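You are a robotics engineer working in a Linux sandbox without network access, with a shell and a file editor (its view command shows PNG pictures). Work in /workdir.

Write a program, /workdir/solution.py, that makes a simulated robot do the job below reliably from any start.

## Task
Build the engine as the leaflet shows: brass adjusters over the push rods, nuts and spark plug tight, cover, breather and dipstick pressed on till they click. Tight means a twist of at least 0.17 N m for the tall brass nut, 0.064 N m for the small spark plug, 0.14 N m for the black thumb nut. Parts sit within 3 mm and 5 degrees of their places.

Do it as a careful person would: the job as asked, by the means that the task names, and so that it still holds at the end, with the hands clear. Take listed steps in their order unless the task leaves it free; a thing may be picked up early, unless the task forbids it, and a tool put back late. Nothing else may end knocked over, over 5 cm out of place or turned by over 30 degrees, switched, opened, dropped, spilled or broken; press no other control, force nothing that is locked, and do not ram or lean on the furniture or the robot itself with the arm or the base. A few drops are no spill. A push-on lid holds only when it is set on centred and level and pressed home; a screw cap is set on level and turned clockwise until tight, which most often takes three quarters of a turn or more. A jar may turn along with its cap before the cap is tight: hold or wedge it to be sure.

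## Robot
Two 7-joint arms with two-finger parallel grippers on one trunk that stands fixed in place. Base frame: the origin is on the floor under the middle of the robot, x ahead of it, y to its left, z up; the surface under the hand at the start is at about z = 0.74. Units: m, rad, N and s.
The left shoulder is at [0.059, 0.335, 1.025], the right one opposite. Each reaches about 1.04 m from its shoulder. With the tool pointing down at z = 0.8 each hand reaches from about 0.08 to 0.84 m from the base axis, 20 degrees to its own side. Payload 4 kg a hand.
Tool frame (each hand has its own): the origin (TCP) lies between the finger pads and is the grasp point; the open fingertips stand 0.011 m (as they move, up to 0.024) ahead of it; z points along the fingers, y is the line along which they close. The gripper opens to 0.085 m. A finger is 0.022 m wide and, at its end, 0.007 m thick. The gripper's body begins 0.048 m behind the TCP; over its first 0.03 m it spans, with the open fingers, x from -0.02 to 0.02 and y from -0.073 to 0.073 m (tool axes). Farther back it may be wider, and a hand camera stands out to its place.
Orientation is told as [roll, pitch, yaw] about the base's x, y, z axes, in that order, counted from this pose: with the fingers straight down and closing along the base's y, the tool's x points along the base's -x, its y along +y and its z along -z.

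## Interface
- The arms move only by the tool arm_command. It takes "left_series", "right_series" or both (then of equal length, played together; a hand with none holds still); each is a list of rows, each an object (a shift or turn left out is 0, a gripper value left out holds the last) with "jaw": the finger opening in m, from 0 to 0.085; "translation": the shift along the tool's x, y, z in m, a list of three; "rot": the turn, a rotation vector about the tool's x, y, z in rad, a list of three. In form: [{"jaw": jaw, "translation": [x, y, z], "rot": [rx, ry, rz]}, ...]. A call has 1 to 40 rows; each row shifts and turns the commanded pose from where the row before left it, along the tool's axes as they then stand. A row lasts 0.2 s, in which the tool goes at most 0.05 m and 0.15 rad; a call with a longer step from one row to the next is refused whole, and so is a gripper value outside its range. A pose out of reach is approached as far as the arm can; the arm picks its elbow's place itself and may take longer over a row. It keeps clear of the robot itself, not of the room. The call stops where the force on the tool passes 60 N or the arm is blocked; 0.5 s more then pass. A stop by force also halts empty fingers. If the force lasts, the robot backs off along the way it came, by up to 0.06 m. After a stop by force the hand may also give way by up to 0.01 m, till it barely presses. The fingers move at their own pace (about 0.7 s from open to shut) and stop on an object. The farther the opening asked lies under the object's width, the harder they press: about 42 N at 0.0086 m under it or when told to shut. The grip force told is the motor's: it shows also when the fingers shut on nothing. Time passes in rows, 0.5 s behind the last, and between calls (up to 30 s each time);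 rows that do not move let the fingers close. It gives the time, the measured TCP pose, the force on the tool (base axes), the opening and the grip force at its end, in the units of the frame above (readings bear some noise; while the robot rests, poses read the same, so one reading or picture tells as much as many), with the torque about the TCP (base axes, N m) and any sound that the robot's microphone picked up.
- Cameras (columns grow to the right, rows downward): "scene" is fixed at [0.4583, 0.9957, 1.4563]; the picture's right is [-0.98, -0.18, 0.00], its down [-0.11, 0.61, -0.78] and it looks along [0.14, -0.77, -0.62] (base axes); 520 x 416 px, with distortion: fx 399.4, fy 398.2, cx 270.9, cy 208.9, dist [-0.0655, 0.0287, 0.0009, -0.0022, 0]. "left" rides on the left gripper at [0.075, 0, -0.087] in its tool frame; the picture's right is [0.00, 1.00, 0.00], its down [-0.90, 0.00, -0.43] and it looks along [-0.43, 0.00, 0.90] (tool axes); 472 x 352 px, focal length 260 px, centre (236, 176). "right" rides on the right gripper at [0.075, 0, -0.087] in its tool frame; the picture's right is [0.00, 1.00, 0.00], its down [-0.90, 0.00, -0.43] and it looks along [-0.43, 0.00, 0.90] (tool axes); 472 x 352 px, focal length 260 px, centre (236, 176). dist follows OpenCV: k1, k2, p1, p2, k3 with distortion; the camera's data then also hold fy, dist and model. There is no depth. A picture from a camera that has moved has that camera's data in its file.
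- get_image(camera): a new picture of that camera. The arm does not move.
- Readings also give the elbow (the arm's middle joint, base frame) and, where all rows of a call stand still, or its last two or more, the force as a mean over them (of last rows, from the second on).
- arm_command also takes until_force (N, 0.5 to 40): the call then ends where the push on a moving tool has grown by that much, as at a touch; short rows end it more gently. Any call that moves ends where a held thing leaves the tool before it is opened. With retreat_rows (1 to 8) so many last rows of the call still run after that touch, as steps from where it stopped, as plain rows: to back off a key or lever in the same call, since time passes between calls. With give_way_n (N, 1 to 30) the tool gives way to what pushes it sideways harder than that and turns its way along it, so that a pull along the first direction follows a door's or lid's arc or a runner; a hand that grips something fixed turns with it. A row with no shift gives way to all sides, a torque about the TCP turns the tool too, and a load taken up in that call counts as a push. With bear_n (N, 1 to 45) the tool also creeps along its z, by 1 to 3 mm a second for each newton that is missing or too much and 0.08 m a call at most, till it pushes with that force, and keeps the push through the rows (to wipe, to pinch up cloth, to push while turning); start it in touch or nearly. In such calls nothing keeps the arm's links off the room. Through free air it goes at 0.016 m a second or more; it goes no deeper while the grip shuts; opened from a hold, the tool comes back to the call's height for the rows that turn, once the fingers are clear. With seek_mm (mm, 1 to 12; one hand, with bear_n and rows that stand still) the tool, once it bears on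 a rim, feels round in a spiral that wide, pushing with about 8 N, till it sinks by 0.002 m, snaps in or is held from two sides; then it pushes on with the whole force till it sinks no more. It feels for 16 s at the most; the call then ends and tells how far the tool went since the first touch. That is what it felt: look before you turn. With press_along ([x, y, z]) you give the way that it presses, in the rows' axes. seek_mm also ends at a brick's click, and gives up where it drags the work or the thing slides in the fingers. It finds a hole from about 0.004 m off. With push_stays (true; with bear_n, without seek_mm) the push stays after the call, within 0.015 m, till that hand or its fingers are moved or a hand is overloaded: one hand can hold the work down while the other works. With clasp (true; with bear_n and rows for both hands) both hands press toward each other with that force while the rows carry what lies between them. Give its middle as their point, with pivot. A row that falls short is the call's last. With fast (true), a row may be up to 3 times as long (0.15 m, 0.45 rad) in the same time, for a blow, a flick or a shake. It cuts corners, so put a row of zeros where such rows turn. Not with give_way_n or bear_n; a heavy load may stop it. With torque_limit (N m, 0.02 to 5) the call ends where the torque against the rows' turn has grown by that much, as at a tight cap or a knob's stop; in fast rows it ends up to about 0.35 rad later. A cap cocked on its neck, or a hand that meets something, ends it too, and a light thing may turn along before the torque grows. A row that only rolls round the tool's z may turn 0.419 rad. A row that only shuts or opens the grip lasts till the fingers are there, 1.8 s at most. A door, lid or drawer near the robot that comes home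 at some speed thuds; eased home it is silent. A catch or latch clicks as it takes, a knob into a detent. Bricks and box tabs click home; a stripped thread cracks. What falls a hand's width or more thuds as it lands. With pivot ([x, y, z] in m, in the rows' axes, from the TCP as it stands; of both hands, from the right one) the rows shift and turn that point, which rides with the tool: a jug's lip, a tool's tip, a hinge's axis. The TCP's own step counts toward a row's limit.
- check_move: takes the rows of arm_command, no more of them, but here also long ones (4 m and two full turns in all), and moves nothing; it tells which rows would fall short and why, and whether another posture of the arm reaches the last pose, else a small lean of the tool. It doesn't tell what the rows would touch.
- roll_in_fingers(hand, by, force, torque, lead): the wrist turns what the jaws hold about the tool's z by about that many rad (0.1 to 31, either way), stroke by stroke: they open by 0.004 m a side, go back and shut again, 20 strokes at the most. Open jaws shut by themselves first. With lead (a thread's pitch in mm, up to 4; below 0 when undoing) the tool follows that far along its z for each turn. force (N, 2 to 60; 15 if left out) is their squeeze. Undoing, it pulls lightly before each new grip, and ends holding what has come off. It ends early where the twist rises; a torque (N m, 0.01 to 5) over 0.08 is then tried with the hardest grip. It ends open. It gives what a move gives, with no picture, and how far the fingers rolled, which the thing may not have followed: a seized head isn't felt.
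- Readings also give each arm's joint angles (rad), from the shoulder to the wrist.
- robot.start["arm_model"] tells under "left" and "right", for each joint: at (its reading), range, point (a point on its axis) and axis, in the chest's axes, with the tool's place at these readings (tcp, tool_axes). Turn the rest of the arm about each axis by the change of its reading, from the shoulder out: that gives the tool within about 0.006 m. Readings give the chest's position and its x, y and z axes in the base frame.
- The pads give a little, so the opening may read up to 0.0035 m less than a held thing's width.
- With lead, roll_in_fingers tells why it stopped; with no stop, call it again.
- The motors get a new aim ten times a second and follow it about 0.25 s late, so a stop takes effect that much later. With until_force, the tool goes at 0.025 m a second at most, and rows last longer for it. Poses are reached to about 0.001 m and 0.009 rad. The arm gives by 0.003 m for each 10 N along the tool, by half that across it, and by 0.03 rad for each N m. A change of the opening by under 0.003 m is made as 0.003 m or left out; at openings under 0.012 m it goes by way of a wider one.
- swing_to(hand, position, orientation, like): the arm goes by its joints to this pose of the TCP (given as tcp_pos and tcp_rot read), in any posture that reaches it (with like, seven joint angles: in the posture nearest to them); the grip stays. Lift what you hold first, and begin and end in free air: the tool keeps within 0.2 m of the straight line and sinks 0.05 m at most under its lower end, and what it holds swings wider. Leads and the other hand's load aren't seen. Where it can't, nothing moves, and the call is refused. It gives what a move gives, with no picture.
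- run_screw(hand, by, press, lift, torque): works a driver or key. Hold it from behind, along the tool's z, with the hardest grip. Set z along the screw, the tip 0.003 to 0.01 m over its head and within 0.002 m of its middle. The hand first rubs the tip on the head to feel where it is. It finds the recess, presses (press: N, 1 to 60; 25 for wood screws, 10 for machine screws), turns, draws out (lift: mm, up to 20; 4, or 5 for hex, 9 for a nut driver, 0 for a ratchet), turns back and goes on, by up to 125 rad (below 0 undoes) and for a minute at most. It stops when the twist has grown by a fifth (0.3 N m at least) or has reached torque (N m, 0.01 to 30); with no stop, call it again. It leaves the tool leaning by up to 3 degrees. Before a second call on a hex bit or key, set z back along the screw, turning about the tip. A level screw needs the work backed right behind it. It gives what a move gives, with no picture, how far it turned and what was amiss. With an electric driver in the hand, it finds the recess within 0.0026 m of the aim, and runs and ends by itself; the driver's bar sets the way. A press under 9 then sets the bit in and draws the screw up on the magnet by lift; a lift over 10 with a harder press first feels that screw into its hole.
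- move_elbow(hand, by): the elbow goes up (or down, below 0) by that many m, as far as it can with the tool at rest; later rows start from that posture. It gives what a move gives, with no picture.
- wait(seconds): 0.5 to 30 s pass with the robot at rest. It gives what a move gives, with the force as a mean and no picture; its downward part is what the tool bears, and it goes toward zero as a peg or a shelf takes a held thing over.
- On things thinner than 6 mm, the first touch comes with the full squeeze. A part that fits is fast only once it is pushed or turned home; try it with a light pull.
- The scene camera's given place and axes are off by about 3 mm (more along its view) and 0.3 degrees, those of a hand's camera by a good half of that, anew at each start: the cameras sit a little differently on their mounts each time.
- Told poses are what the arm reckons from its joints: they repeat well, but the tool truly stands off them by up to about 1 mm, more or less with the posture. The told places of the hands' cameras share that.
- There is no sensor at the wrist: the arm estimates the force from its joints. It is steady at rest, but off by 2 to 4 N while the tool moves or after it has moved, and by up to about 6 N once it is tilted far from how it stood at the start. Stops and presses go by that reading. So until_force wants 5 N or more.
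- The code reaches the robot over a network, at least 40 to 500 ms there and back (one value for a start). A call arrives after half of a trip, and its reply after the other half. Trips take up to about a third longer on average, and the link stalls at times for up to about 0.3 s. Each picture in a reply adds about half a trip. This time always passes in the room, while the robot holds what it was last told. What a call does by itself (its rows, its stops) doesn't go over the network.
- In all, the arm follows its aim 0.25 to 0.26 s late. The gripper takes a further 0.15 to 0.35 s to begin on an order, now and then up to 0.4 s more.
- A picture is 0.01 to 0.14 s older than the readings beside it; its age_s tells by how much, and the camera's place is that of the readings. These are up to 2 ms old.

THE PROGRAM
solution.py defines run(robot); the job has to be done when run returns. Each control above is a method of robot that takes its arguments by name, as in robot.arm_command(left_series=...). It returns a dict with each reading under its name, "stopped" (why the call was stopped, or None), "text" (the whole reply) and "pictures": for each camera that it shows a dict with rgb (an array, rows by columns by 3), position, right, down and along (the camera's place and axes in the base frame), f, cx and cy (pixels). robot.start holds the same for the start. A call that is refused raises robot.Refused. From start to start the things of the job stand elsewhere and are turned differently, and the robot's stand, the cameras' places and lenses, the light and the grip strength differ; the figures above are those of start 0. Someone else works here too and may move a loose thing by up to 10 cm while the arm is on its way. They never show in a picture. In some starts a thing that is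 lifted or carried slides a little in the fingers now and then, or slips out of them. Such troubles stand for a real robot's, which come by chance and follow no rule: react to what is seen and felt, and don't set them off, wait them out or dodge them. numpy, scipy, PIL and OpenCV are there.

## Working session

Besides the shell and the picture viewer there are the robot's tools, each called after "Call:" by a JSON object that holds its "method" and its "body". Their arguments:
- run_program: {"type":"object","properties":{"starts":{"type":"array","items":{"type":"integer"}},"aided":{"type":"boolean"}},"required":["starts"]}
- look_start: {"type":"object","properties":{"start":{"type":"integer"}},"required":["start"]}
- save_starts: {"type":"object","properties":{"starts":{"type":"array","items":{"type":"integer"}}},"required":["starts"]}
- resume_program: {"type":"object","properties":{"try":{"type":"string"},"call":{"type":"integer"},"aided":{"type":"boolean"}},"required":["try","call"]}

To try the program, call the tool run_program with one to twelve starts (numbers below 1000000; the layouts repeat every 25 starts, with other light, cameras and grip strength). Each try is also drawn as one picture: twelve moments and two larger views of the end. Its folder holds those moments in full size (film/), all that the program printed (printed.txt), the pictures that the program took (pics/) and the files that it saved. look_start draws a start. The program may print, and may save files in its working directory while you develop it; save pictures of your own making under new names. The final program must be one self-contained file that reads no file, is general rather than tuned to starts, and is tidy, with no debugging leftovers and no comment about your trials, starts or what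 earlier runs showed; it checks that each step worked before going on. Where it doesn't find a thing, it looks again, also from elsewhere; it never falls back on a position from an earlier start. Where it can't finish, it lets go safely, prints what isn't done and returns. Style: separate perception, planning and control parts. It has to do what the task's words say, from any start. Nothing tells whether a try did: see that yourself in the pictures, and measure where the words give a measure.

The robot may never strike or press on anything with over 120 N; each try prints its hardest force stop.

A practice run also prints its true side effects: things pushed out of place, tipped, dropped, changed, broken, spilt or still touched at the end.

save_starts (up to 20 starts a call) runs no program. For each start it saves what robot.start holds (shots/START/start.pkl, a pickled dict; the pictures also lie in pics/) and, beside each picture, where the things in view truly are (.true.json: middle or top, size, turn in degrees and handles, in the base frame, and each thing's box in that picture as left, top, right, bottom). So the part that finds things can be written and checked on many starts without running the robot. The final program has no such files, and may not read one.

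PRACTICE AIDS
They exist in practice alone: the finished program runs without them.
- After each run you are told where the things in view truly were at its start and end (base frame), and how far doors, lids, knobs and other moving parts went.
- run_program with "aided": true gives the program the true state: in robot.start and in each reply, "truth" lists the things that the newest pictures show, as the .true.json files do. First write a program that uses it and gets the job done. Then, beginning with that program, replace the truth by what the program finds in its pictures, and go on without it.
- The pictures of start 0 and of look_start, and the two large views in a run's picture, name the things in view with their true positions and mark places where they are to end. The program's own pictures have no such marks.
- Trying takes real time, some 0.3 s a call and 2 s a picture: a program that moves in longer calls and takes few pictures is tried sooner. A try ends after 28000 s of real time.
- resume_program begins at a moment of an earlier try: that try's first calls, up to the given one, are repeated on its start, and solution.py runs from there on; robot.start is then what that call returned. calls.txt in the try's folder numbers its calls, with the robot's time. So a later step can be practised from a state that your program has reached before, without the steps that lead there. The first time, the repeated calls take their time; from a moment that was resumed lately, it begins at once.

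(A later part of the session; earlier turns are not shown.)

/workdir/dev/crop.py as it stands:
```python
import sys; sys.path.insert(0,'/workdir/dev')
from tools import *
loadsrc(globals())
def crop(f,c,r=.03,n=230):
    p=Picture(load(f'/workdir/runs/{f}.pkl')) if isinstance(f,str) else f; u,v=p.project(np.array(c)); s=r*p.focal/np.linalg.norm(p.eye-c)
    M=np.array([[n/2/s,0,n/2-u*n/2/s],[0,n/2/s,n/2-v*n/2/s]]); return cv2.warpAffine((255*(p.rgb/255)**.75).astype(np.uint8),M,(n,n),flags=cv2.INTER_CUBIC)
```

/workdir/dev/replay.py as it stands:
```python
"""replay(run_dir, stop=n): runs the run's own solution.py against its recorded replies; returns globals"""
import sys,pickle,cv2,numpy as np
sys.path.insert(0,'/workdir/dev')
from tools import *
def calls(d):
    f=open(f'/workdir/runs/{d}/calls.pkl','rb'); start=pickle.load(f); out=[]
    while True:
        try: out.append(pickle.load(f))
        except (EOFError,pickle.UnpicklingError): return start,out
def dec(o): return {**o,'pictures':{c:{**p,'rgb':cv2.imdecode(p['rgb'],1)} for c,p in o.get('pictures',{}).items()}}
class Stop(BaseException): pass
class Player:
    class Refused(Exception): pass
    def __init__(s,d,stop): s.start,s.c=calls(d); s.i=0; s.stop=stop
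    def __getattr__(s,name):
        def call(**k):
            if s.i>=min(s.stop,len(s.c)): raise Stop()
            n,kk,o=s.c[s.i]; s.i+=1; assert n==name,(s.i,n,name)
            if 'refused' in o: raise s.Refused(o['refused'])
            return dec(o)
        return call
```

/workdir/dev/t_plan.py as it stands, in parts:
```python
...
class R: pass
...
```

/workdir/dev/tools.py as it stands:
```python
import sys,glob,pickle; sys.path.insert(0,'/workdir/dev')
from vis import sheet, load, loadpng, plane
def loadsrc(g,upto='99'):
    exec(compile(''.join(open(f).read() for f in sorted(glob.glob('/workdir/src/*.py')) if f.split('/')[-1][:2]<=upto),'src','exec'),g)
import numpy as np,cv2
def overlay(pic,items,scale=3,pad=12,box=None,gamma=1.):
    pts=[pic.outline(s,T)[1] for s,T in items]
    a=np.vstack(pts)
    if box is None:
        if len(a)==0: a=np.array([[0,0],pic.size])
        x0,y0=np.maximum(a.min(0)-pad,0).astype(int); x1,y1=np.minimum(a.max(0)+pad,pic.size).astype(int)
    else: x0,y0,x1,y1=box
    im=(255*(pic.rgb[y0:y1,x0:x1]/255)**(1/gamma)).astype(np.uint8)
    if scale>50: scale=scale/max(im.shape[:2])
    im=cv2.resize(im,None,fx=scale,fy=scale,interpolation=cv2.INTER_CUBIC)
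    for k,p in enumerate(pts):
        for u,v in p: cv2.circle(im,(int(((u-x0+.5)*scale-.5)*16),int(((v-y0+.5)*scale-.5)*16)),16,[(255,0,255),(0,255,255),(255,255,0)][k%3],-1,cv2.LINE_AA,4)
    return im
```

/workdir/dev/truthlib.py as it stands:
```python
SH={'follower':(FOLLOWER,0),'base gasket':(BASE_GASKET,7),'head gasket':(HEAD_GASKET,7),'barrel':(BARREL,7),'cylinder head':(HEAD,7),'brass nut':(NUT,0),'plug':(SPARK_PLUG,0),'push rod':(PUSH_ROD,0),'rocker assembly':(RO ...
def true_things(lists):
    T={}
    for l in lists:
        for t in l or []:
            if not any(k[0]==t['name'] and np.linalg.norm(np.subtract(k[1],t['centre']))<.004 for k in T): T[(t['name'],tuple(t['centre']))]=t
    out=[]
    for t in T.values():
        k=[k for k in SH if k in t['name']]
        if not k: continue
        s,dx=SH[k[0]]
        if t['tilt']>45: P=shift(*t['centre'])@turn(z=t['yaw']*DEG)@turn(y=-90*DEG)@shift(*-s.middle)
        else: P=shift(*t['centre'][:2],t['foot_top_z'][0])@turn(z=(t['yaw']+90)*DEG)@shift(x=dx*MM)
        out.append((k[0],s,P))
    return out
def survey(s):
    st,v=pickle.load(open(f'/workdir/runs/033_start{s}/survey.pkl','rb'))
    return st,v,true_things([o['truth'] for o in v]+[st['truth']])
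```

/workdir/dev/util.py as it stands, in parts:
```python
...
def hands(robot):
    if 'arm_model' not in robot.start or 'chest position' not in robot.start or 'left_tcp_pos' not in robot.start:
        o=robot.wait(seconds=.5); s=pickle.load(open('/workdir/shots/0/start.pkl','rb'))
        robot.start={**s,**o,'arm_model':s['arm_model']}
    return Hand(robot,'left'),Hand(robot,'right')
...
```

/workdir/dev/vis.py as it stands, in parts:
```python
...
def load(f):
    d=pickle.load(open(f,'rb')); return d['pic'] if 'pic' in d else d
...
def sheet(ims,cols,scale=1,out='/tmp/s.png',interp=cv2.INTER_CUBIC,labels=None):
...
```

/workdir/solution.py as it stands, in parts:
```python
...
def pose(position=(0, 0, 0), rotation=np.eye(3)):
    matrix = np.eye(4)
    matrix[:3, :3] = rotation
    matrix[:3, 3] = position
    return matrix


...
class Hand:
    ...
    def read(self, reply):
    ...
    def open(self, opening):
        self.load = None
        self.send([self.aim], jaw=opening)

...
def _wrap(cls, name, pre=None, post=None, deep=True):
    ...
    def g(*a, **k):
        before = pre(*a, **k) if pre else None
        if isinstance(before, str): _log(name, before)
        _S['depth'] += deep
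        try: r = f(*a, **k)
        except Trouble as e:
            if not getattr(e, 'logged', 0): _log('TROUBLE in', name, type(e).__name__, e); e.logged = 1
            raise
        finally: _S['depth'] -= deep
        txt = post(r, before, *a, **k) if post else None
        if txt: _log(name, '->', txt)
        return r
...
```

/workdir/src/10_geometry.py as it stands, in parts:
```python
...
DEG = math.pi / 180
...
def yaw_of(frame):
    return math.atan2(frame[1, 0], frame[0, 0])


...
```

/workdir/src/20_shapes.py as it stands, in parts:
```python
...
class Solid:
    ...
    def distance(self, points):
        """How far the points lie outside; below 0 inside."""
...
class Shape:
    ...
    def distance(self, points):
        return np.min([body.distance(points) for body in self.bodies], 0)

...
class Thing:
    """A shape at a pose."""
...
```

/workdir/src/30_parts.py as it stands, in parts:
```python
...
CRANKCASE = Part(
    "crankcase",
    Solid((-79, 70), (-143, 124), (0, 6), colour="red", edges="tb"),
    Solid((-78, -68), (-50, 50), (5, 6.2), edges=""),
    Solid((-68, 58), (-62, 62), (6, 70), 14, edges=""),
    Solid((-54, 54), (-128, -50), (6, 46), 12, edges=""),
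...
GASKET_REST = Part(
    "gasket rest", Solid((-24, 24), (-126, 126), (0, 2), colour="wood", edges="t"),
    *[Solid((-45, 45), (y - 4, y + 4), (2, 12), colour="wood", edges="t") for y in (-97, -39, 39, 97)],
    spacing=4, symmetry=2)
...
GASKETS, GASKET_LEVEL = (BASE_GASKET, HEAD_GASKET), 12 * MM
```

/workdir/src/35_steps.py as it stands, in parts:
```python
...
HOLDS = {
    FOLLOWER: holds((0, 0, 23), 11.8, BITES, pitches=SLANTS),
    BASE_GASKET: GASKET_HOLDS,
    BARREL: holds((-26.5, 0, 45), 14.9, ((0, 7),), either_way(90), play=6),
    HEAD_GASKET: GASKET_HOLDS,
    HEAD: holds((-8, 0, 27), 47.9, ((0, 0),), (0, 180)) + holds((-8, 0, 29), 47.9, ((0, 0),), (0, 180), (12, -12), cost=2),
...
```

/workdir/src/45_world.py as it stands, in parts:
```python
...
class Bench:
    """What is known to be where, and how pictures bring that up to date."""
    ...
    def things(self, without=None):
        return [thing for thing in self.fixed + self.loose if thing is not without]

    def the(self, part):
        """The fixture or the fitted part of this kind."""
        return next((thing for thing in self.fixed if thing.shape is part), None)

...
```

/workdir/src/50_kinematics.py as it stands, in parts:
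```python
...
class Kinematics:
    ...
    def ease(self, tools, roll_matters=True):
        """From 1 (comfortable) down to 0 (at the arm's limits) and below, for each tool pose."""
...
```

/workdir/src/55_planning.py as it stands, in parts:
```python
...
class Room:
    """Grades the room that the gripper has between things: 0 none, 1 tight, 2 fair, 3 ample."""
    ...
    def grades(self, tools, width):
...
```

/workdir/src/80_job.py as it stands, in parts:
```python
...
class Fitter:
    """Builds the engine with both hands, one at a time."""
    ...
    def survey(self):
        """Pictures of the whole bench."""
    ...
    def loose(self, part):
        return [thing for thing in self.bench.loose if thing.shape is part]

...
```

```bash
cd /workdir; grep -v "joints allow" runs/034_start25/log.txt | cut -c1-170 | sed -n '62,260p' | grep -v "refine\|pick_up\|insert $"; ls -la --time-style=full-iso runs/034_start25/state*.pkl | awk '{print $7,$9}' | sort
```

```text
 100   242   sight_load -> 0.69/0.95 mid [0.1 0.  0. ] turn [ 0.   0.  -0.1] T[-0.8 -0.6  0.6] tilt 0/0
 102   248   sight_load -> 0.78/1.00 mid [ 0. -0.  0.] turn [ 0.  -0.  -0.1] T[-0.7 -0.7 -0.3] tilt 0/0
 102   248   drift -> crankcase [-0.2 -0.2 -0.1] -0.06deg
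 102   248   ease_in mouth [542.9 99.7 978.9]90/0 bottom 883.4
 108   271   ease_in -> at [-0.2 -0.2] rel bottom -0.9 T[-0.7 -0.5 -0.4] tilt 0/0
 111   275   drift -> crankcase [ 0.1  0.3 -0. ] -0.08deg
 111   275   sight_at -> barrel 0.76/0.99 off [-0.7 -0.3 -0.4](0.4 0.3 0.5) T[-0.5 -0.3  0.5] tilt 0/0
 111   275  is_in_place -> True
 111   275 bring ===== 4 head gasket
 111   275  choose -> head gasket left [651.8 471.3 770.5]86/0 > [513.9 94.8 906.0]90/0 final c1.3 w9 p6,6
 113   280  review -> head gasket True moved [ 1.1 -0.1  0. ] 0deg score 0.90 T[-0.3 -0.8 -0.2] tilt 0/0
 115   283   review -> head gasket True moved [-0.5 -0.1  0. ] 0deg score 0.88 T[-0.9 -0.9 -0.2] tilt 0/0
 119   291   close_on -> w 8.9 off [1.1 -0.4 1.5](-0.2 0.3 0.2)
 121   293   sight_load -> 0.82/1.00 mid [ 0.2 -0.  -0.2] turn [ 0.  -0.3 -0. ] T[ 0.  -0.9 -0.4] tilt 0/0
 123   297   sight_load -> 0.83/1.00 mid [ 0. -0.  0.] turn [-0.  -0.1  0. ] T[-0.2 -0.8 -0.2] tilt 1/1
 123   297   drift -> crankcase [-0.1  0.2  0. ] 0.05deg
 123   297   ease_in mouth [513.8 94.1 933.8]90/1 bottom 902.6
 126   306   ease_in -> at [-0.3 -0.2] rel bottom 2.3 T[ 0.  -0.6  0.4] tilt 1/1
 129   309   drift -> crankcase [ 0.1 -0.1  0. ] -0.14deg
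 129   309   sight_at -> head gasket 0.79/0.98 off [-0.3 -0.3 -0.5](0.4 0.4 -0.1) T[ 0.5 -0.3  0.3] tilt 0/0
 129   309  is_in_place -> True
 129   309 bring ===== 5 cylinder head
 129   309  choose -> cylinder head left [385.6 512.8 788.0]43/0 > [561.5 99.7 927.0]180/0 final c0.7 w48 p14,14
 131   315  review -> cylinder head True moved [ 0.2 -0.2  0. ] 0deg score 0.82 T[ 0.1 -0.   0.5] tilt 0/0
 133   318   review -> cylinder head True moved [-0.2 -0.1  0. ] 0deg score 0.81 T[-0.1 -0.2  0.5] tilt 0/0
 137   326   close_on -> w 47.9 off [-0.6 -0.2 -1.5](-0.2 0.4 0.2)
 139   328   sight_load -> 0.58/1.00 mid [ 0.4 -0.   0.1] turn [ 0.   0.2 -0. ] T[-0.6 -0.4 -0.3] tilt 0/0
 141   334   sight_load -> 0.57/1.00 mid [ 0.1 -0.   0.1] turn [ 0.   0.3 -0. ] T[ 0.2  0.1 -0.9] tilt 1/0
 141   334   drift -> crankcase [-0.3 -0.  -0. ] 0.07deg
 141   334   ease_in mouth [560.3 99.7 966.7]180/0 bottom 928.7
 145   345   ease_in -> at [ 0.2 -0.3] rel bottom -0.3 T[0.5 0.4 0.2] tilt 0/0
 148   349   drift -> crankcase [-0.2 -0.1 -0.1] 0.05deg
 148   349   sight_at -> cylinder head 0.64/1.00 off [0.4 -0.4 0.5](0.2 -0.2 -0.1) T[0.5 0.7 0.5] tilt 0/0
 148   349  is_in_place -> True
 148   349 bring ===== 6 brass nut
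 148   349  choose -> brass nut right [587.5 -236.9 768.0]93/-30 > [604.0 123.1 944.9]-75/60 final c4.3 w22 p14,14
 151   364  review -> brass nut True moved [0.9 0.4 0. ] 1deg score 0.76 T[-0.6  0.4 -0.1] tilt 90/90
 153   369   review -> brass nut True moved [0.2 0.5 0. ] 1deg score 0.75 T[-0.4  0.9 -0.1] tilt 90/90
 157   376   close_on -> w 22.4 off [-0.4 2.7 -0.0](0.1 0.0 0.2)
 159   378   sight_load -> 0.50/1.00 mid [-0.4  0.  -0.6] turn [-0. -0. -0.] T[-0.6 -0.5  0.4] tilt 90/90
 161   383   sight_load -> 0.66/1.00 mid [-0.1 -0.  -0.4] turn [0. 0. 0.] T[-0.8  0.1  1. ] tilt 1/0
 161   383   drift -> cylinder head [-0.3 -0.1  0.1] 0.02deg
 161   383   ease_in mouth [585.2 147.7 950.6]150/60 bottom 944.6
 165   390   ease_in -> at [-0.1  0.5] rel bottom 0.2 T[-0.9  0.1  0.4] tilt 0/0
 168   393   drift -> cylinder head [-0.6 -0.3  0.1] -0.06deg
 168   393   sight_at -> brass nut 0.78/1.00 off [-0.3 0.7 2.3](-0.1 -0.1 0.0) T[-0.4 -0.3  0. ] tilt 0/0
 168   393  is_in_place -> True
 168   393 screw_on 
 168   393  come_over left[599.6 139.7 951.7]150/0
 171   407   drift -> cylinder head [ 0.  -0.3  0.1] -0.08deg
 174   472     ! roll_in_fingers ['fingers rolled: 14.992', 'strokes: 6']
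 174   472  screw -> (14.992, False) [598.8 139.8 950.5]
 175   543     ! roll_in_fingers ['fingers rolled: 14.992', 'strokes: 6']
 175   543  screw -> (14.992, False) [599.5 139.6 949.1]
 176   584     ! roll_in_fingers ['fingers rolled: 6.842', 'strokes: 4', 'stopped: the twist at the wrist rose to the torque asked for']
 176   584  screw -> (6.842, True) [600.0 140.1 947.9]
 177   596     ! roll_in_fingers ['fingers rolled: 0.017', 'strokes: 2', 'stopped: the twist at the wrist rose to the torque asked for']
 177   596  screw -> (0.017, True) [599.8 139.6 948.0]
 178   598 bring ===== 7 brass nut
 178   598  choose -> brass nut right [644.6 -396.7 767.9]-139/-30 > [539.5 42.8 939.0]-90/60 final c4.5 w22 p14,14
 181   611  review -> brass nut True moved [0.3 0.2 0. ] 1deg score 0.74 T[-0.9 -0.1 -0.1] tilt 90/90
 183   616   review -> brass nut True moved [-0.2  0.1  0. ] 0deg score 0.62 T[-1.1  0.1 -0.1] tilt 90/90
 187   623   close_on -> w 22.1 off [-1.6 -1.1 1.3](0.2 -0.3 -0.1)
 189   625   sight_load -> 0.52/0.68 mid [-0.2 -0.  -0.7] turn [ 0. -0.  0.] T[-0.1 -0.6  0.6] tilt 90/90
 191   630   sight_load -> 0.67/1.00 mid [ 0.3 -0.  -0.3] turn [0.  0.1 0. ] T[-0.5 -0.4  0. ] tilt 1/0
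 191   630   drift -> cylinder head [-1.5 -0.7  0.1] 0.04deg
 191   630   ease_in mouth [538.1 43.2 942.6]-90/60 bottom 936.6
 196   638   ease_in -> at [1.5 0. ] rel bottom -0.3 T[-0.4 -0.9 -0.1] tilt 0/0
 199   642   drift -> cylinder head [-0.9 -1.5  0. ] 0.14deg
 199   642   sight_at -> brass nut 0.69/1.00 off [0.7 -0.1 2.8](0.1 0.0 -0.0) T[-0.5 -0.2  0. ] tilt 0/0
 199   642  is_in_place -> True
 199   642 screw_on 
 199   642  come_over left[539.5 59.8 951.7]135/0
 203   655   drift -> cylinder head [-0.3 -1.1  0.2] 0.07deg
 206   721     ! roll_in_fingers ['fingers rolled: 14.992', 'strokes: 6']
 206   721  screw -> (14.992, False) [539.2 59.8 949.9]
 207   791     ! roll_in_fingers ['fingers rolled: 14.992', 'strokes: 6']
 207   791  screw -> (14.992, False) [539.8 59.8 949.2]
 208   833     ! roll_in_fingers ['fingers rolled: 7.016', 'strokes: 4', 'stopped: the twist at the wrist rose to the torque asked for']
 208   833  screw -> (7.016, True) [540.0 60.1 948.4]
 209   844     ! roll_in_fingers ['fingers rolled: 0.035', 'strokes: 2', 'stopped: the twist at the wrist rose to the torque asked for']
 209   844  screw -> (0.035, True) [540.3 60.1 948.5]
 210   846 bring ===== 8 brass nut
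 210   846  choose -> brass nut right [748.6 -40.4 767.1]-146/15 > [397.7 4.0 767.1]-60/15 aside c6.2 w22 p14,14
 212   861  recover 
 212   861   look_for brass nut[ 0.7 -0.   0.8]
 212   861  recover -> False
 212   861  choose -> brass nut left [741.3 91.8 767.1]-175/15 > [324.7 -100.0 767.1]180/15 aside c6.0 w22 p14,14
 215   876  review -> brass nut True moved [0.5 0.3 0. ] 1deg score 0.71 T[-0.9 -0.3 -0.1] tilt 90/90
 215   876  review -> brass nut True moved [-1.3  0.5  0. ] 2deg score 0.67 T[-0.6 -0.5 -0.1] tilt 90/90
 217   879   review -> brass nut True moved [-0.1 -0.1  0. ] 0deg score 0.73 T[-1.  -0.4 -0.1] tilt 90/90
 221   886   close_on -> w 22.1 off [-1.8 0.6 0.6](-0.1 -0.1 0.0)
 223   888   sight_load -> 0.65/1.00 mid [ 0.1 -0.   0.1] turn [-0.  0.  0.] T[-0.2 -0.1 -1. ] tilt 90/90
 223   888  set_down [305.0 -100.0 750.9](127.3 -0.0 127.3)
 228   905  choose -> brass nut right [337.3 -100.0 766.3]180/-45 > [599.5 44.3 943.3]-90/45 final c3.2 w22 p14,14
 232   919  review -> brass nut True moved [-1.7 -0.   0. ] 0deg score 0.70 T[-0.7 -0.  -0.1] tilt 90/90
 234   924   review -> brass nut True moved [-1.1  0.3  0. ] 0deg score 0.58 T[-1.8  0.2 -0.1] tilt 90/90
 238   932   close_on -> w 22.1 off [-0.5 -1.1 0.1](0.3 0.2 0.3)
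 240   934   sight_load -> 0.52/1.00 mid [-0.4 -0.  -0.6] turn [-0.  0. -0.] T[-0.1 -0.5  0.9] tilt 90/90
 242   939   sight_load -> 0.72/1.00 mid [-0.  -0.  -0.3] turn [ 0.  0. -0.] T[-0.9 -0.8  0.2] tilt 0/0
 242   939   drift -> cylinder head [-0.8 -1.3  0.1] 0.11deg
 242   939   ease_in mouth [598.8 43.7 948.6]-90/45 bottom 942.6
 245   944   ease_in -> at [0.7 0.8] rel bottom 0.1 T[-0.4 -0.8  0.2] tilt 0/0
 248   948   drift -> cylinder head [-0.6 -0.9  0.2] 0.17deg
 248   948   sight_at -> brass nut 0.80/1.00 off [0.4 0.1 1.7](-0.0 0.2 -0.0) T[-0.5 -0.3  0. ] tilt 0/0
 248   948  is_in_place -> True
 248   948 screw_on 
 248   948  come_over left[599.5 59.7 951.7]150/0
 252   962   drift -> cylinder head [ 0.2 -1.1 -0.1] 0.10deg
 255  1028     ! roll_in_fingers ['fingers rolled: 14.992', 'strokes: 6']
 255  1028  screw -> (14.992, False) [600.3 59.7 951.4]
 256  1099     ! roll_in_fingers ['fingers rolled: 14.992', 'strokes: 6']
 256  1099  screw -> (14.992, False) [600.0 59.7 949.6]
 257  1140     ! roll_in_fingers ['fingers rolled: 6.842', 'strokes: 4', 'stopped: the twist at the wrist rose to the torque asked for']
 257  1140  screw -> (6.842, True) [599.5 59.3 949.8]
 258  1152     ! roll_in_fingers ['fingers rolled: 0.035', 'strokes: 2', 'stopped: the twist at the wrist rose to the torque asked for']
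 258  1152  screw -> (0.035, True) [599.7 59.7 949.9]
 259  1154 bring ===== 9 brass nut
 259  1154  choose -> brass nut right [747.2 -39.8 767.1]-145/15 > [315.3 -100.0 767.1]0/15 aside c6.2 w22 p14,14
 262  1168  review -> brass nut True moved [ 0.1 -0.1  0. ] 1deg score 0.72 T[-0.4 -0.6 -0.1] tilt 90/90
 264  1172   review -> brass nut True moved [ 0.1 -0.   0. ] 1deg score 0.72 T[-0.4 -0.6 -0.1] tilt 90/90
 268  1179   close_on -> w 22.1 off [-0.6 -2.2 -0.2](-0.1 -0.2 -0.4)
 270  1181   sight_load -> 0.62/0.98 mid [-0.  -0.  -0.5] turn [-0.   0.1  0. ] T[-0.2  0.2  0.1] tilt 90/90
 270  1181  set_down [335.0 -100.0 750.9](-0.0 -90.0 -0.0)
 275  1198  choose -> brass nut left [302.7 -100.0 766.3]0/-45 > [535.7 154.6 943.3]105/45 final c3.4 w22 p14,14
 278  1211  review -> brass nut True moved [-2.1 -0.2  0. ] 1deg score 0.71 T[-0.1 -0.2 -0.1] tilt 90/90
 280  1216   review -> brass nut True moved [-0.7  0.9  0. ] 0deg score 0.59 T[-0.8  0.7 -0.1] tilt 90/90
 284  1224   close_on -> w 22.1 off [-2.5 -0.1 0.9](-0.0 0.1 -0.0)
 286  1226   sight_load -> 0.55/1.00 mid [ 0.3  0.  -0.1] turn [0. 0. 0.] T[-1.2  0.2 -0.7] tilt 90/90
 288  1232   sight_load -> 0.74/1.00 mid [ 0.1  0.  -0.4] turn [-0.  0.  0.] T[-0.3 -0.   0.4] tilt 0/0
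 288  1232   drift -> cylinder head [-0.7  0.1 -0. ] -0.08deg
 288  1232   ease_in mouth [543.3 155.7 946.3]75/45 bottom 940.3
 292  1239   ease_in -> at [0.9 0.2] rel bottom 0.3 T[-0.1  0.1  0.3] tilt 0/0
 295  1242   drift -> cylinder head [-0.5 -0.1  0. ] -0.06deg
 295  1242   sight_at -> brass nut 0.77/1.00 off [0.8 0.3 1.3](0.1 0.1 -0.0) T[-0.4 -0.2  0. ] tilt 0/0
 295  1242  is_in_place -> True
 295  1242 screw_on 
 295  1242  come_over left[539.6 139.8 951.7]150/0
 297  1247   drift -> cylinder head [-0.7 -0.5  0.1] -0.02deg
 300  1313     ! roll_in_fingers ['fingers rolled: 14.992', 'strokes: 6']
 300  1313  screw -> (14.992, False) [539.6 139.5 951.3]
 301  1383     ! roll_in_fingers ['fingers rolled: 14.992', 'strokes: 6']
 301  1383  screw -> (14.992, False) [540.0 139.5 949.6]
 302  1425     ! roll_in_fingers ['fingers rolled: 7.191', 'strokes: 5', 'stopped: the twist at the wrist rose to the torque asked for']
 302  1425  screw -> (7.191, True) [539.8 139.5 949.8]
 303  1436     ! roll_in_fingers ['fingers rolled: 0.035', 'strokes: 2', 'stopped: the twist at the wrist rose to the torque asked for']
 303  1436  screw -> (0.035, True) [539.9 139.6 949.9]
 304  1438 bring ===== 10 spark plug
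 304  1438  choose -> spark plug right [696.3 -196.7 811.4]150/15 > [595.7 97.5 963.4]-150/15 final c0.4 w12 p14,14
 307  1450  review -> spark plug True moved [-0.8 -0.1  0. ] 0deg score 0.79 T[-0.7 -0.   0. ] tilt 0/0
 309  1454   review -> spark plug True moved [ 0.2 -0.2  0. ] 0deg score 0.82 T[-0.5 -0.3  0. ] tilt 0/0
 313  1461   close_on -> w 11.9 off [-1.5 1.1 1.6](-0.2 0.0 0.2)
 315  1463   sight_load -> 0.54/0.64 mid [-0.2  0.  -0. ] turn [ 0. -0.  0.] T[-0.3 -0.5 -0. ] tilt 0/0
 317  1467   sight_load -> 0.37/0.86 mid [-0.6 -0.1  3.9] turn [ -0.  -12.3  -0. ] T[-0.5  0.1 -4.3] tilt 0/12
 319  1469   sight_load -> 0.50/0.88 mid [-1.5 -0.   2.7] turn [ 0.  -0.4  0. ] T[ 0.9  0.4 -7.3] tilt 12/0
 321  1470   sight_load -> 0.51/0.85 mid [ 0.  0. -0.] turn [ 0.  -0.1  0. ] T[ 1.   0.5 -7.6] tilt 13/0
 321  1470   drift -> cylinder head [-0.6 -0.4  0.2] 0.07deg
 321  1470   ease_in mouth [586.6 96.0 972.5]-165/28 bottom 966.5
 324  1475   ease_in -> at [-2.7 -0.7] rel bottom -2.1 T[ 0.3  0.8 -7. ] tilt 13/0
 327  1479   drift -> cylinder head [-0.7 -0.9  0.2] 0.02deg
 327  1479   sight_at -> spark plug 0.40/0.58 off [-0.5 1.4 -0.2](0.4 -0.2 0.0) T[-0.5 23.7 20. ] tilt 93/0
 327  1479  is_in_place -> True
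 327  1479 screw_on 
 327  1479  come_over left[599.5 99.7 964.0]150/0
 330  1492   drift -> cylinder head [-0.  -0.9  0. ] 0.01deg
 333  1499     ! roll_in_fingers ['fingers rolled: 0.0', 'strokes: 0', 'stopped: the jaws are shut, and hold nothing']
 333  1499  screw -> (0.0, False) [598.5 98.2 964.0]
 334  1501     ! roll_in_fingers ['fingers rolled: 0.0', 'strokes: 0', 'stopped: the jaws are shut, and hold nothing']
 334  1501  screw -> (0.0, False) [598.5 98.2 964.0]
 335  1503     ! roll_in_fingers ['fingers rolled: 0.0', 'strokes: 0', 'stopped: the jaws are shut, and hold nothing']
 335  1503  screw -> (0.0, False) [598.5 98.2 964.0]
 336  1505     ! roll_in_fingers ['fingers rolled: 0.0', 'strokes: 0', 'stopped: the jaws are shut, and hold nothing']
 336  1505  screw -> (0.0, False) [598.5 98.2 964.0]
00:27:38.026169626 runs/034_start25/state0.pkl
00:28:07.657401700 runs/034_start25/state1.pkl
00:28:31.311854180 runs/034_start25/state2.pkl
00:29:27.320745932 runs/034_start25/state3.pkl
00:30:31.568313912 runs/034_start25/state4.pkl
00:31:10.947834855 runs/034_start25/state5.pkl
00:31:55.888906557 runs/034_start25/state6.pkl
00:36:20.218584751 runs/034_start25/state7.pkl
00:39:54.913988874 runs/034_start25/state8.pkl
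00:43:43.457442642 runs/034_start25/state9.pkl
00:47:12.223420089 runs/034_start25/state10.pkl
```

```bash
cd /workdir; grep -n "bring =====" runs/034_start25/log.txt | tail -2; n=$(grep -n "bring =====" runs/034_start25/log.txt | tail -1 | cut -d: -f1); sed -n "$n,+50p" runs/034_start25/log.txt | grep -v "joints allow" | cut -c1-250; tail -3 runs/034_start25/log.txt | cut -c1-300
```

```text
380: 259  1154 bring ===== 9 brass nut
447: 304  1438 bring ===== 10 spark plug
 304  1438 bring ===== 10 spark plug
 304  1438  choose -> spark plug right [696.3 -196.7 811.4]150/15 > [595.7 97.5 963.4]-150/15 final c0.4 w12 p14,14
 307  1450  review -> spark plug True moved [-0.8 -0.1  0. ] 0deg score 0.79 T[-0.7 -0.   0. ] tilt 0/0
 307  1450  pick_up spark plug right [695.5 -196.8 811.4]150/15 > [595.3 98.5 963.4]-165/15 final c0.3 w12 p14,14
 309  1454   review -> spark plug True moved [ 0.2 -0.2  0. ] 0deg score 0.82 T[-0.5 -0.3  0. ] tilt 0/0
 309  1454   refine -> spark plug [699.4 -199.2 747.0](0.0 0.0 0.0) by [-0.1  0.1  0. ] T[-0.6 -0.2  0. ] tilt 0/0
 313  1461   close_on -> w 11.9 off [-1.5 1.1 1.6](-0.2 0.0 0.2)
 315  1463   sight_load -> 0.54/0.64 mid [-0.2  0.  -0. ] turn [ 0. -0.  0.] T[-0.3 -0.5 -0. ] tilt 0/0
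 315  1463  insert 
 317  1467   sight_load -> 0.37/0.86 mid [-0.6 -0.1  3.9] turn [ -0.  -12.3  -0. ] T[-0.5  0.1 -4.3] tilt 0/12
 319  1469   sight_load -> 0.50/0.88 mid [-1.5 -0.   2.7] turn [ 0.  -0.4  0. ] T[ 0.9  0.4 -7.3] tilt 12/0
 321  1470   sight_load -> 0.51/0.85 mid [ 0.  0. -0.] turn [ 0.  -0.1  0. ] T[ 1.   0.5 -7.6] tilt 13/0
 321  1470   drift -> cylinder head [-0.6 -0.4  0.2] 0.07deg
 321  1470   ease_in mouth [586.6 96.0 972.5]-165/28 bottom 966.5
 324  1475   ease_in -> at [-2.7 -0.7] rel bottom -2.1 T[ 0.3  0.8 -7. ] tilt 13/0
 327  1479   drift -> cylinder head [-0.7 -0.9  0.2] 0.02deg
 327  1479   sight_at -> spark plug 0.40/0.58 off [-0.5 1.4 -0.2](0.4 -0.2 0.0) T[-0.5 23.7 20. ] tilt 93/0
 327  1479  is_in_place -> True
 327  1479 screw_on 
 327  1479  come_over left[599.5 99.7 964.0]150/0
 330  1492   drift -> cylinder head [-0.  -0.9  0. ] 0.01deg
 333  1499     ! roll_in_fingers ['fingers rolled: 0.0', 'strokes: 0', 'stopped: the jaws are shut, and hold nothing']
 333  1499  screw -> (0.0, False) [598.5 98.2 964.0]
 334  1501     ! roll_in_fingers ['fingers rolled: 0.0', 'strokes: 0', 'stopped: the jaws are shut, and hold nothing']
 334  1501  screw -> (0.0, False) [598.5 98.2 964.0]
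 335  1503     ! roll_in_fingers ['fingers rolled: 0.0', 'strokes: 0', 'stopped: the jaws are shut, and hold nothing']
 335  1503  screw -> (0.0, False) [598.5 98.2 964.0]
 336  1505     ! roll_in_fingers ['fingers rolled: 0.0', 'strokes: 0', 'stopped: the jaws are shut, and hold nothing']
 336  1505  screw -> (0.0, False) [598.5 98.2 964.0]
 337  1508     ! roll_in_fingers ['fingers rolled: 0.0', 'strokes: 0', 'stopped: the jaws are shut, and hold nothing']
 337  1508  screw -> (0.0, False) [598.5 98.2 964.0]
22427 48133  screw -> (0.0, False) [598.5 98.2 963.9]
22428 48135     ! roll_in_fingers ['fingers rolled: 0.0', 'strokes: 0', 'stopped: the jaws are shut, and hold nothing']
22428 48135  screw -> (0.0, False) [598.5 98.2 963.9]
```

```bash
cd /workdir; for d in runs/033_* runs/012_*; do echo $d $(ls -l --time-style=+%T $d/solution.py $d/printed.txt $d/pics/* $d/*.pkl 2>/dev/null| awk '{print $6}' | sort | sed -n '1p;2p;$p') $(tail -1 $d/calls.txt); done; nproc; ps aux --sort=-%cpu | head -5
```

```text
runs/033_start100 00:00:00 00:00:00 23:04:59 23 37.4 s arm_command
runs/033_start101 00:00:00 00:00:00 23:05:02 23 35.0 s arm_command
runs/033_start102 00:00:00 00:00:00 23:04:40 23 43.6 s arm_command
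runs/033_start103 00:00:00 00:00:00 23:05:00 23 35.7 s arm_command
runs/033_start104 00:00:00 00:00:00 23:05:21 23 37.5 s arm_command
runs/033_start105 00:00:00 00:00:00 23:04:37 23 37.6 s arm_command
runs/033_start106 00:00:00 00:00:00 23:05:03 23 37.5 s arm_command
runs/033_start107 00:00:00 00:00:00 23:05:26 23 40.5 s arm_command
runs/033_start108 00:00:00 00:00:00 23:05:26 23 41.1 s arm_command
runs/033_start109 00:00:00 00:00:00 23:04:37 23 34.8 s arm_command
runs/033_start110 00:00:00 00:00:00 23:05:23 23 35.5 s arm_command
runs/033_start111 00:00:00 00:00:00 23:04:37 23 35.8 s arm_command
runs/012_start25 00:00:00 00:00:00 21:00:22 40 49.5 s arm_command
runs/012_start50 00:00:00 00:00:00 21:00:25 40 50.7 s arm_command
runs/012_start75 00:00:00 00:00:00 21:00:28 38 55.7 s arm_command
2
USER       PID %CPU %MEM    VSZ   RSS TTY      STAT START   TIME COMMAND
root         1  0.2  0.3  65372 13348 ?        S<Ll Jan01   3:05 /process_api --firecracker-init --addr 0.0.0.0:2024 --max-ws-buffer-size 32768 --block-local-connections --log-vsock-port 5002 --control-vsock-port 5001 --listen-vsock-port 2024 --tcp-readiness-only --auth-required
root        15  0.0  0.0      0     0 ?        I    Jan01   0:04 [rcu_preempt]
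root        41  0.0  0.0      0     0 ?        S    Jan01   0:03 [kcompactd0]
```

```bash
cd /workdir; cat >> dev/replay.py <<'E'
def replay(d,stop,hook=None,src=None):
    """runs the run's own program (or src) against the record up to call `stop`; returns its globals"""
    text=src or open(f'/workdir/runs/{d}/solution.py').read()
    g={'REPLAY':True,'LOGFILE':'/tmp/replay.log','__name__':'sol'}; import types; m=types.ModuleType('sol'); sys.modules['sol']=m; m.__dict__.update(g); g=m.__dict__
    exec(compile(text,'sol','exec'),g)
    if hook: hook(g)
    try: g['run'](Player(d,stop))
    except Stop: pass
    return g
E
python3 - <<'E'
import pickle
f=open('/workdir/runs/034_start25/calls.pkl','rb'); o=open('/tmp/c.pkl','wb')
for i in range(336): pickle.dump(pickle.load(f),o)
o.close()
E
mv /tmp/c.pkl runs/034_start25/calls.pkl; head -500 runs/034_start25/log.txt > /tmp/l; mv /tmp/l runs/034_start25/log.txt
cat > /tmp/a.py <<'E'
exec(open('/workdir/dev/replay.py').read())
rec=[]
def hook(g):
    f=g['sight_load']
    def w(p,l):
        r=f(p,l); rec.append((g['_S']['n'],p,l.shape,l.pose.copy(),r)); return r
    g['sight_load']=w
g=replay('034_start25',328,hook)
ims=[]
for n,p,s,P,r in rec:
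    if n in (39,41,159,161,315,317,319): ims.append(overlay(p,[(s,p.gripper.pose@P)],scale=380,pad=30)); 
sheet(ims,4)
E
time python3 /tmp/a.py
```

```text
brass nut: the right arm fell short: out of reach
real	1m13.032s
user	1m24.354s
sys	0m0.668s
```

View /tmp/s.png

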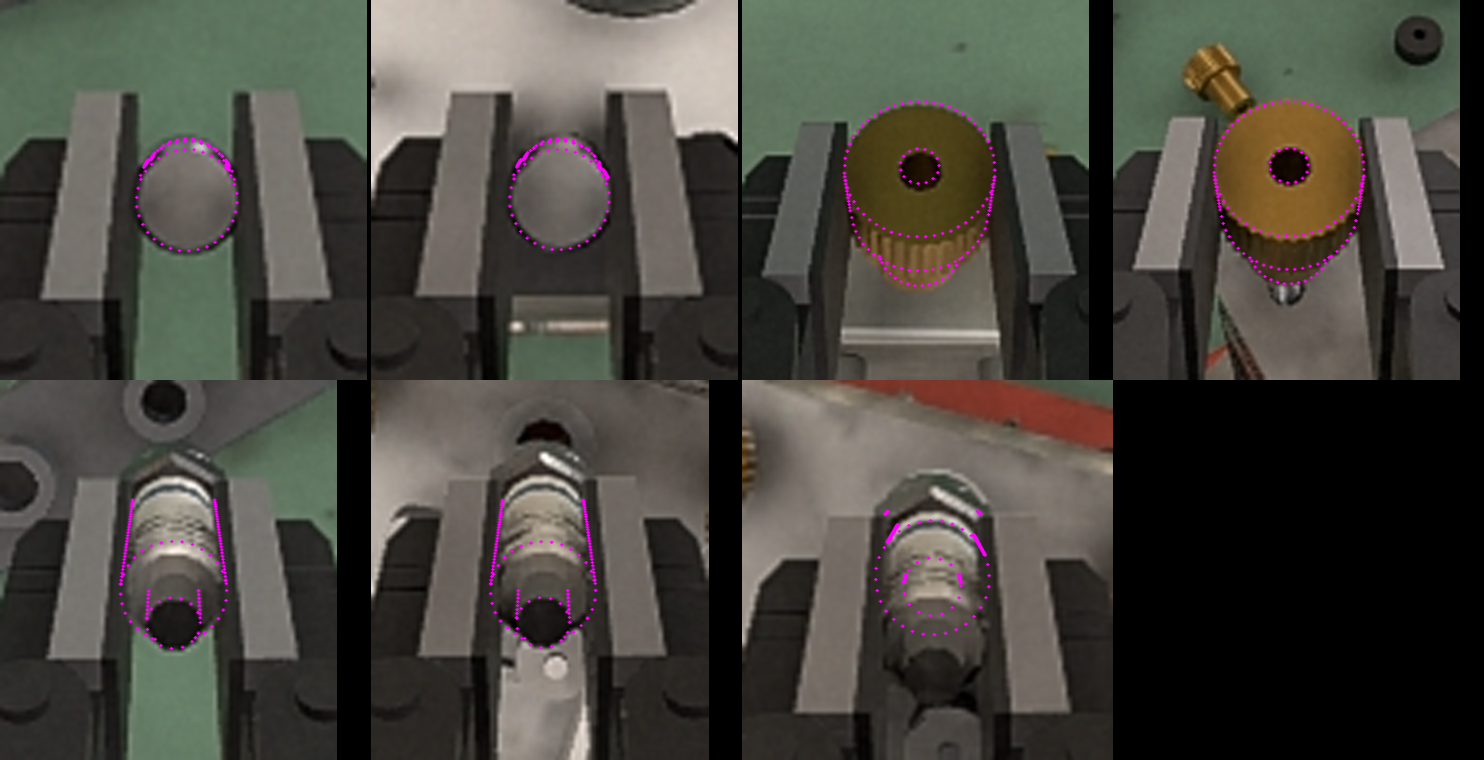

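```bash
cd /workdir; cat > /tmp/a.py <<'E'
exec(open('/workdir/dev/replay.py').read())
def hook(g):
    f=g['Hand'].send; S=g['_S']
    def w(h,poses,jaw=None,**o):
        r=f(h,poses,jaw,**o)
        if S['n'] in range(150,158) or S['n'] in range(210,213) or S['n'] in range(265,269) or S['n'] in range(279,285) or S['n'] in range(79,83) or S['n'] in range(116,120):
            print(S['n'],h.side[0],len(poses),o,g['_tool'](poses[-1]),'err',(h.pose-poses[-1])[:3,3]*1e3,'%.1fdeg'%(g['gap'](h.pose,poses[-1])[1]*57),r,h.stopped[:20],'ease %.2f'%h.kinematics.ease(np.array(poses),False).min(),h.joints)
        return r
    g['Hand'].send=w
g=replay('034_start25',286,hook)
st,c=calls('034_start25')
print([l for l in c[211][2]['text'].split('\n') if 'right' in l or ':' not in l[:25]])
E
python3 /tmp/a.py
```

```text
79 l 2 {} [514.0 95.1 947.9]90/0 err [-0.8  0.2  0.6] 0.2deg True  ease 1.00 [ 0.6  0.6  0.2  1.4 -0.1  1.2  1.2]
80 l 5 {'until_force': 5} [514.0 95.1 937.9]90/0 err [-0.5  0.4  0.4] 0.2deg True  ease 1.00 [ 0.6  0.6  0.2  1.4 -0.1  1.1  1.2]
81 l 40 {'until_force': 5} [514.0 95.1 888.2]90/0 err [-0.2 -0.2  2.5] 0.2deg True  ease 1.00 [ 0.6  0.6  0.2  1.5 -0.1  1.   1.2]
82 l 26 {'until_force': 5} [514.0 95.1 856.0]90/0 err [-0.3 -0.   2.9] 0.2deg True  ease 1.00 [ 0.6  0.7  0.2  1.6 -0.1  0.9  1.2]
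116 l 2 {} [652.6 471.4 830.5]86/0 err [ 0.8 -1.6 -2.4] 0.4deg True  ease 1.00 [-0.1  0.9  0.2  1.1 -0.2  1.1  2. ]
117 l 14 {'until_force': 8} [652.6 471.4 778.5]86/0 err [ 0.4 -1.3 -2.2] 0.4deg True  ease 1.00 [-0.1  1.   0.2  1.2 -0.2  1.   2. ]
118 l 5 {'until_force': 5} [652.6 471.4 770.5]86/0 err [ 0.3 -1.2 -1.3] 0.4deg True  ease 1.00 [-0.1  1.   0.2  1.2 -0.2  1.   2. ]
119 l 1 {} [652.6 471.4 770.5]86/0 err [ 0.4 -1.2 -1.5] 0.4deg True  ease 1.00 [-0.1  1.   0.2  1.2 -0.2  1.   2. ]
150 r 24 {} [586.2 -212.5 844.3]93/10 err [-3.   0.6  0.5] 0.3deg True  ease 1.00 [ 0.6  0.8  0.5  1.4 -0.2  1.  -1.6]
152 r 10 {} [588.7 -236.5 838.0]94/-30 err [-3.   0.4  1.1] 0.3deg True  ease 1.00 [-0.   0.8  0.1  1.5 -0.7  1.1 -1. ]
154 r 2 {} [589.1 -236.3 828.0]95/-30 err [-2.8  0.8  0.4] 0.2deg True  ease 1.00 [-0.   0.8  0.1  1.5 -0.7  1.1 -0.9]
155 r 14 {'until_force': 8} [589.1 -236.3 776.0]95/-30 err [-2.8  0.4  0.7] 0.2deg True  ease 1.00 [-0.1  0.9  0.1  1.5 -0.7  1.  -0.9]
156 r 5 {'until_force': 5} [589.1 -236.3 768.0]95/-30 err [-2.7  0.2  0.2] 0.2deg True  ease 1.00 [-0.1  0.9  0.1  1.5 -0.7  1.  -0.9]
157 r 1 {} [589.1 -236.3 768.0]95/-30 err [-2.7  0.1  0.2] 0.2deg True  ease 1.00 [-0.1  0.9  0.1  1.5 -0.7  1.  -0.9]
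210 l 6 {} [540.3 60.1 998.5]19/1 err [-0.9  0.   0.3] 0.0deg True  ease 1.00 [ 0.2  0.7 -0.7  1.1  0.4  1.4  2. ]
211 l 26 {} [280.0 600.0 1100.0]150/0 err [0.2 0.  0.4] 0.2deg True  ease 1.00 [-0.8  0.1  0.1  1.6 -0.   1.5  1.4]
212 r 31 {} [740.2 -46.0 844.3]-146/10 err [-30.1 -39.3  14.7] 0.9deg False  ease 0.79 [ 3.1 -1.3  1.7  0.9  1.4  1.5 -0.3]
brass nut: the right arm fell short: out of reach
265 r 2 {} [747.4 -39.9 827.1]-145/15 err [-1.6  1.4  0.3] 0.2deg True  ease 1.00 [ 0.3  1.1 -0.1  0.8  0.   1.   0.2]
266 r 14 {'until_force': 8} [747.4 -39.9 775.1]-145/15 err [-2.1  1.7 -1.1] 0.3deg True  ease 1.00 [ 0.3  1.1 -0.1  0.9  0.   0.9  0.2]
267 r 5 {'until_force': 5} [747.4 -39.9 767.1]-145/15 err [-1.6  0.9 -0.5] 0.3deg True  ease 1.00 [ 0.3  1.1 -0.1  0.9  0.   0.9  0.2]
268 r 1 {} [747.4 -39.9 767.1]-145/15 err [-1.8  1.4  0. ] 0.5deg True  ease 1.00 [ 0.3  1.1 -0.1  0.9  0.   0.9  0.2]
279 l 12 {} [300.6 -100.0 836.3]-1/-45 err [1.8 0.1 0.6] 0.3deg True  ease 1.00 [1.6 0.7 0.1 1.9 1.1 0.8 0.7]
281 l 2 {} [300.4 -99.3 826.3]0/-45 err [2.2 0.2 0. ] 0.1deg True  ease 1.00 [1.6 0.8 0.1 1.9 1.1 0.8 0.7]
282 l 14 {'until_force': 8} [300.4 -99.3 774.3]0/-45 err [2.3 0.1 1. ] 0.1deg True  ease 1.00 [1.6 0.9 0.2 1.9 1.2 0.7 0.5]
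283 l 5 {'until_force': 5} [300.4 -99.3 766.3]0/-45 err [ 2.4 -0.   1.2] 0.1deg True  ease 1.00 [1.6 0.9 0.2 1.9 1.2 0.7 0.5]
284 l 1 {} [300.4 -99.3 766.3]0/-45 err [ 2.4 -0.1  1.1] 0.1deg True  ease 1.00 [1.6 0.9 0.2 1.9 1.2 0.7 0.5]
['right_tcp_pos: [0.7101, -0.0853, 0.859]', 'right_tcp_rot: [-0.002, 0.16, -2.557]', 'right_contact_force: [1.6, -1.0, -0.4]', 'right_wrist_torque: [-0.01, 0.34, 0.03]', 'right_grip_width: 0.0851', 'right_grasp_force: 0.1', 'right_joint angles: [3.06, -1.323, 1.66, 0.941, 1.36, 1.492, -0.272]', 'right_elbow: [0.4661, -0.3511, 1.1342]', 'right hand out of reach, approached as far as the arm can: row 27 (row 27: joint 1 at its end (1 is at the shoulder); short by 0.023 m and 0.0 rad)', "right joints allow a turn about the tool's z of: [2.793, -3.316]"]
```

```bash
cd /workdir; ls /tmp/bench*.pkl | wc -l; cat > /tmp/a.py <<'E'
exec(open('/workdir/dev/t_plan.py').read().split("if __name__")[0])
PARTS={p.name:p for p in Bench.SEARCH_ORDER}
for s in range(100,112):
    r=R(); r.start=survey(s)[0]; f=Fitter(r); B=f.bench
    for n,P in pickle.load(open(f'/tmp/bench{s}.pkl','rb')): (B.fixed if PARTS[n] in B.FIXTURES else B.loose).append(Thing(PARTS[n],P))
    out=[]
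    for G in GASKETS:
        t=f.loose(G)[0]; room=Room(B.things(t)); tools=np.array([t.pose@h.tool for h in HOLDS[G]])
        near=sorted(B.things(t),key=lambda o:o.distance(tools[0][:3,3]))[:2]
        out.append('%s yaw %.0f gr %s ease %s %s'%((t.pose[:2,3]*1e3).round(),yaw_of(t.pose)/DEG,room.grades(tools,.0089),f.hands[1].kinematics.ease(tools[:2]),[(o.shape.name[:6],round(o.distance(tools[0][:3,3])*1e3)) for o in near if o.shape is not GASKET_REST]))
    print(s,(B.the(CRANKCASE).pose[:2,3]*1e3).round(),*out)
E
python3 /tmp/a.py
```

```text
12
100 [569. 101.] [703. 340.] yaw 3 gr [3 3 2 3 3 2] ease [1. 1.] [('head g', 91)] [708. 475.] yaw -3 gr [2 2 1 3 3 1] ease [1. 1.] [('base g', 90)]
101 [569. 100.] [707. 331.] yaw 2 gr [2 2 3 1 1 3] ease [1. 1.] [('head g', 92)] [711. 471.] yaw -1 gr [3 3 3 2 2 3] ease [1. 1.] [('base g', 92)]
102 [620.  50.] [757. 282.] yaw 3 gr [3 3 2 3 3 2] ease [1. 1.] [('head g', 91)] [757. 418.] yaw -3 gr [2 2 1 3 3 1] ease [1. 1.] [('base g', 91)]
103 [569. 100.] [707. 332.] yaw 2 gr [3 3 2 3 3 2] ease [1. 1.] [('head g', 90)] [707. 468.] yaw -3 gr [2 2 1 3 3 1] ease [1. 1.] [('base g', 90)]
104 [620. 151.] [756. 382.] yaw 2 gr [0 0 0 0 0 0] ease [1. 1.] [('barrel', 52)] [762. 525.] yaw -3 gr [1 1 3 0 0 3] ease [1. 1.] [('cylind', 49)]
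105 [570.  49.] [708. 281.] yaw 2 gr [0 0 0 0 0 0] ease [1. 1.] [('barrel', 45)] [709. 419.] yaw -9 gr [1 1 0 2 2 0] ease [1. 1.] [('cylind', 72)]
106 [571.  50.] [704. 280.] yaw -0 gr [3 3 2 3 3 2] ease [1. 1.] [('head g', 91)] [708. 419.] yaw -3 gr [2 2 0 3 3 0] ease [1. 1.] [('base g', 91)]
107 [569. 100.] [706. 331.] yaw 2 gr [2 2 2 2 2 2] ease [1. 1.] [('barrel', 51)] [705. 470.] yaw -5 gr [1 1 0 2 2 0] ease [1. 1.] [('base g', 96)]
108 [569. 100.] [707. 331.] yaw 2 gr [0 0 0 0 0 0] ease [1. 1.] [('barrel', 41)] [701. 468.] yaw -2 gr [2 2 1 3 3 1] ease [1. 1.] [('barrel', 87)]
109 [569. 100.] [702. 334.] yaw 1 gr [2 2 1 3 3 1] ease [1. 1.] [('head g', 80)] [701. 461.] yaw -3 gr [3 3 3 2 2 3] ease [1. 1.] [('base g', 80)]
110 [570. 149.] [708. 381.] yaw 2 gr [3 3 2 3 3 2] ease [1. 1.] [('head g', 91)] [708. 518.] yaw -3 gr [2 2 1 3 3 1] ease [1. 1.] [('cylind', 56)]
111 [571. 199.] [708. 432.] yaw 2 gr [3 3 2 3 3 2] ease [1. 1.] [('head g', 90)] [709. 568.] yaw -3 gr [2 2 1 3 3 1] ease [1. 1.] [('base g', 90)]
```

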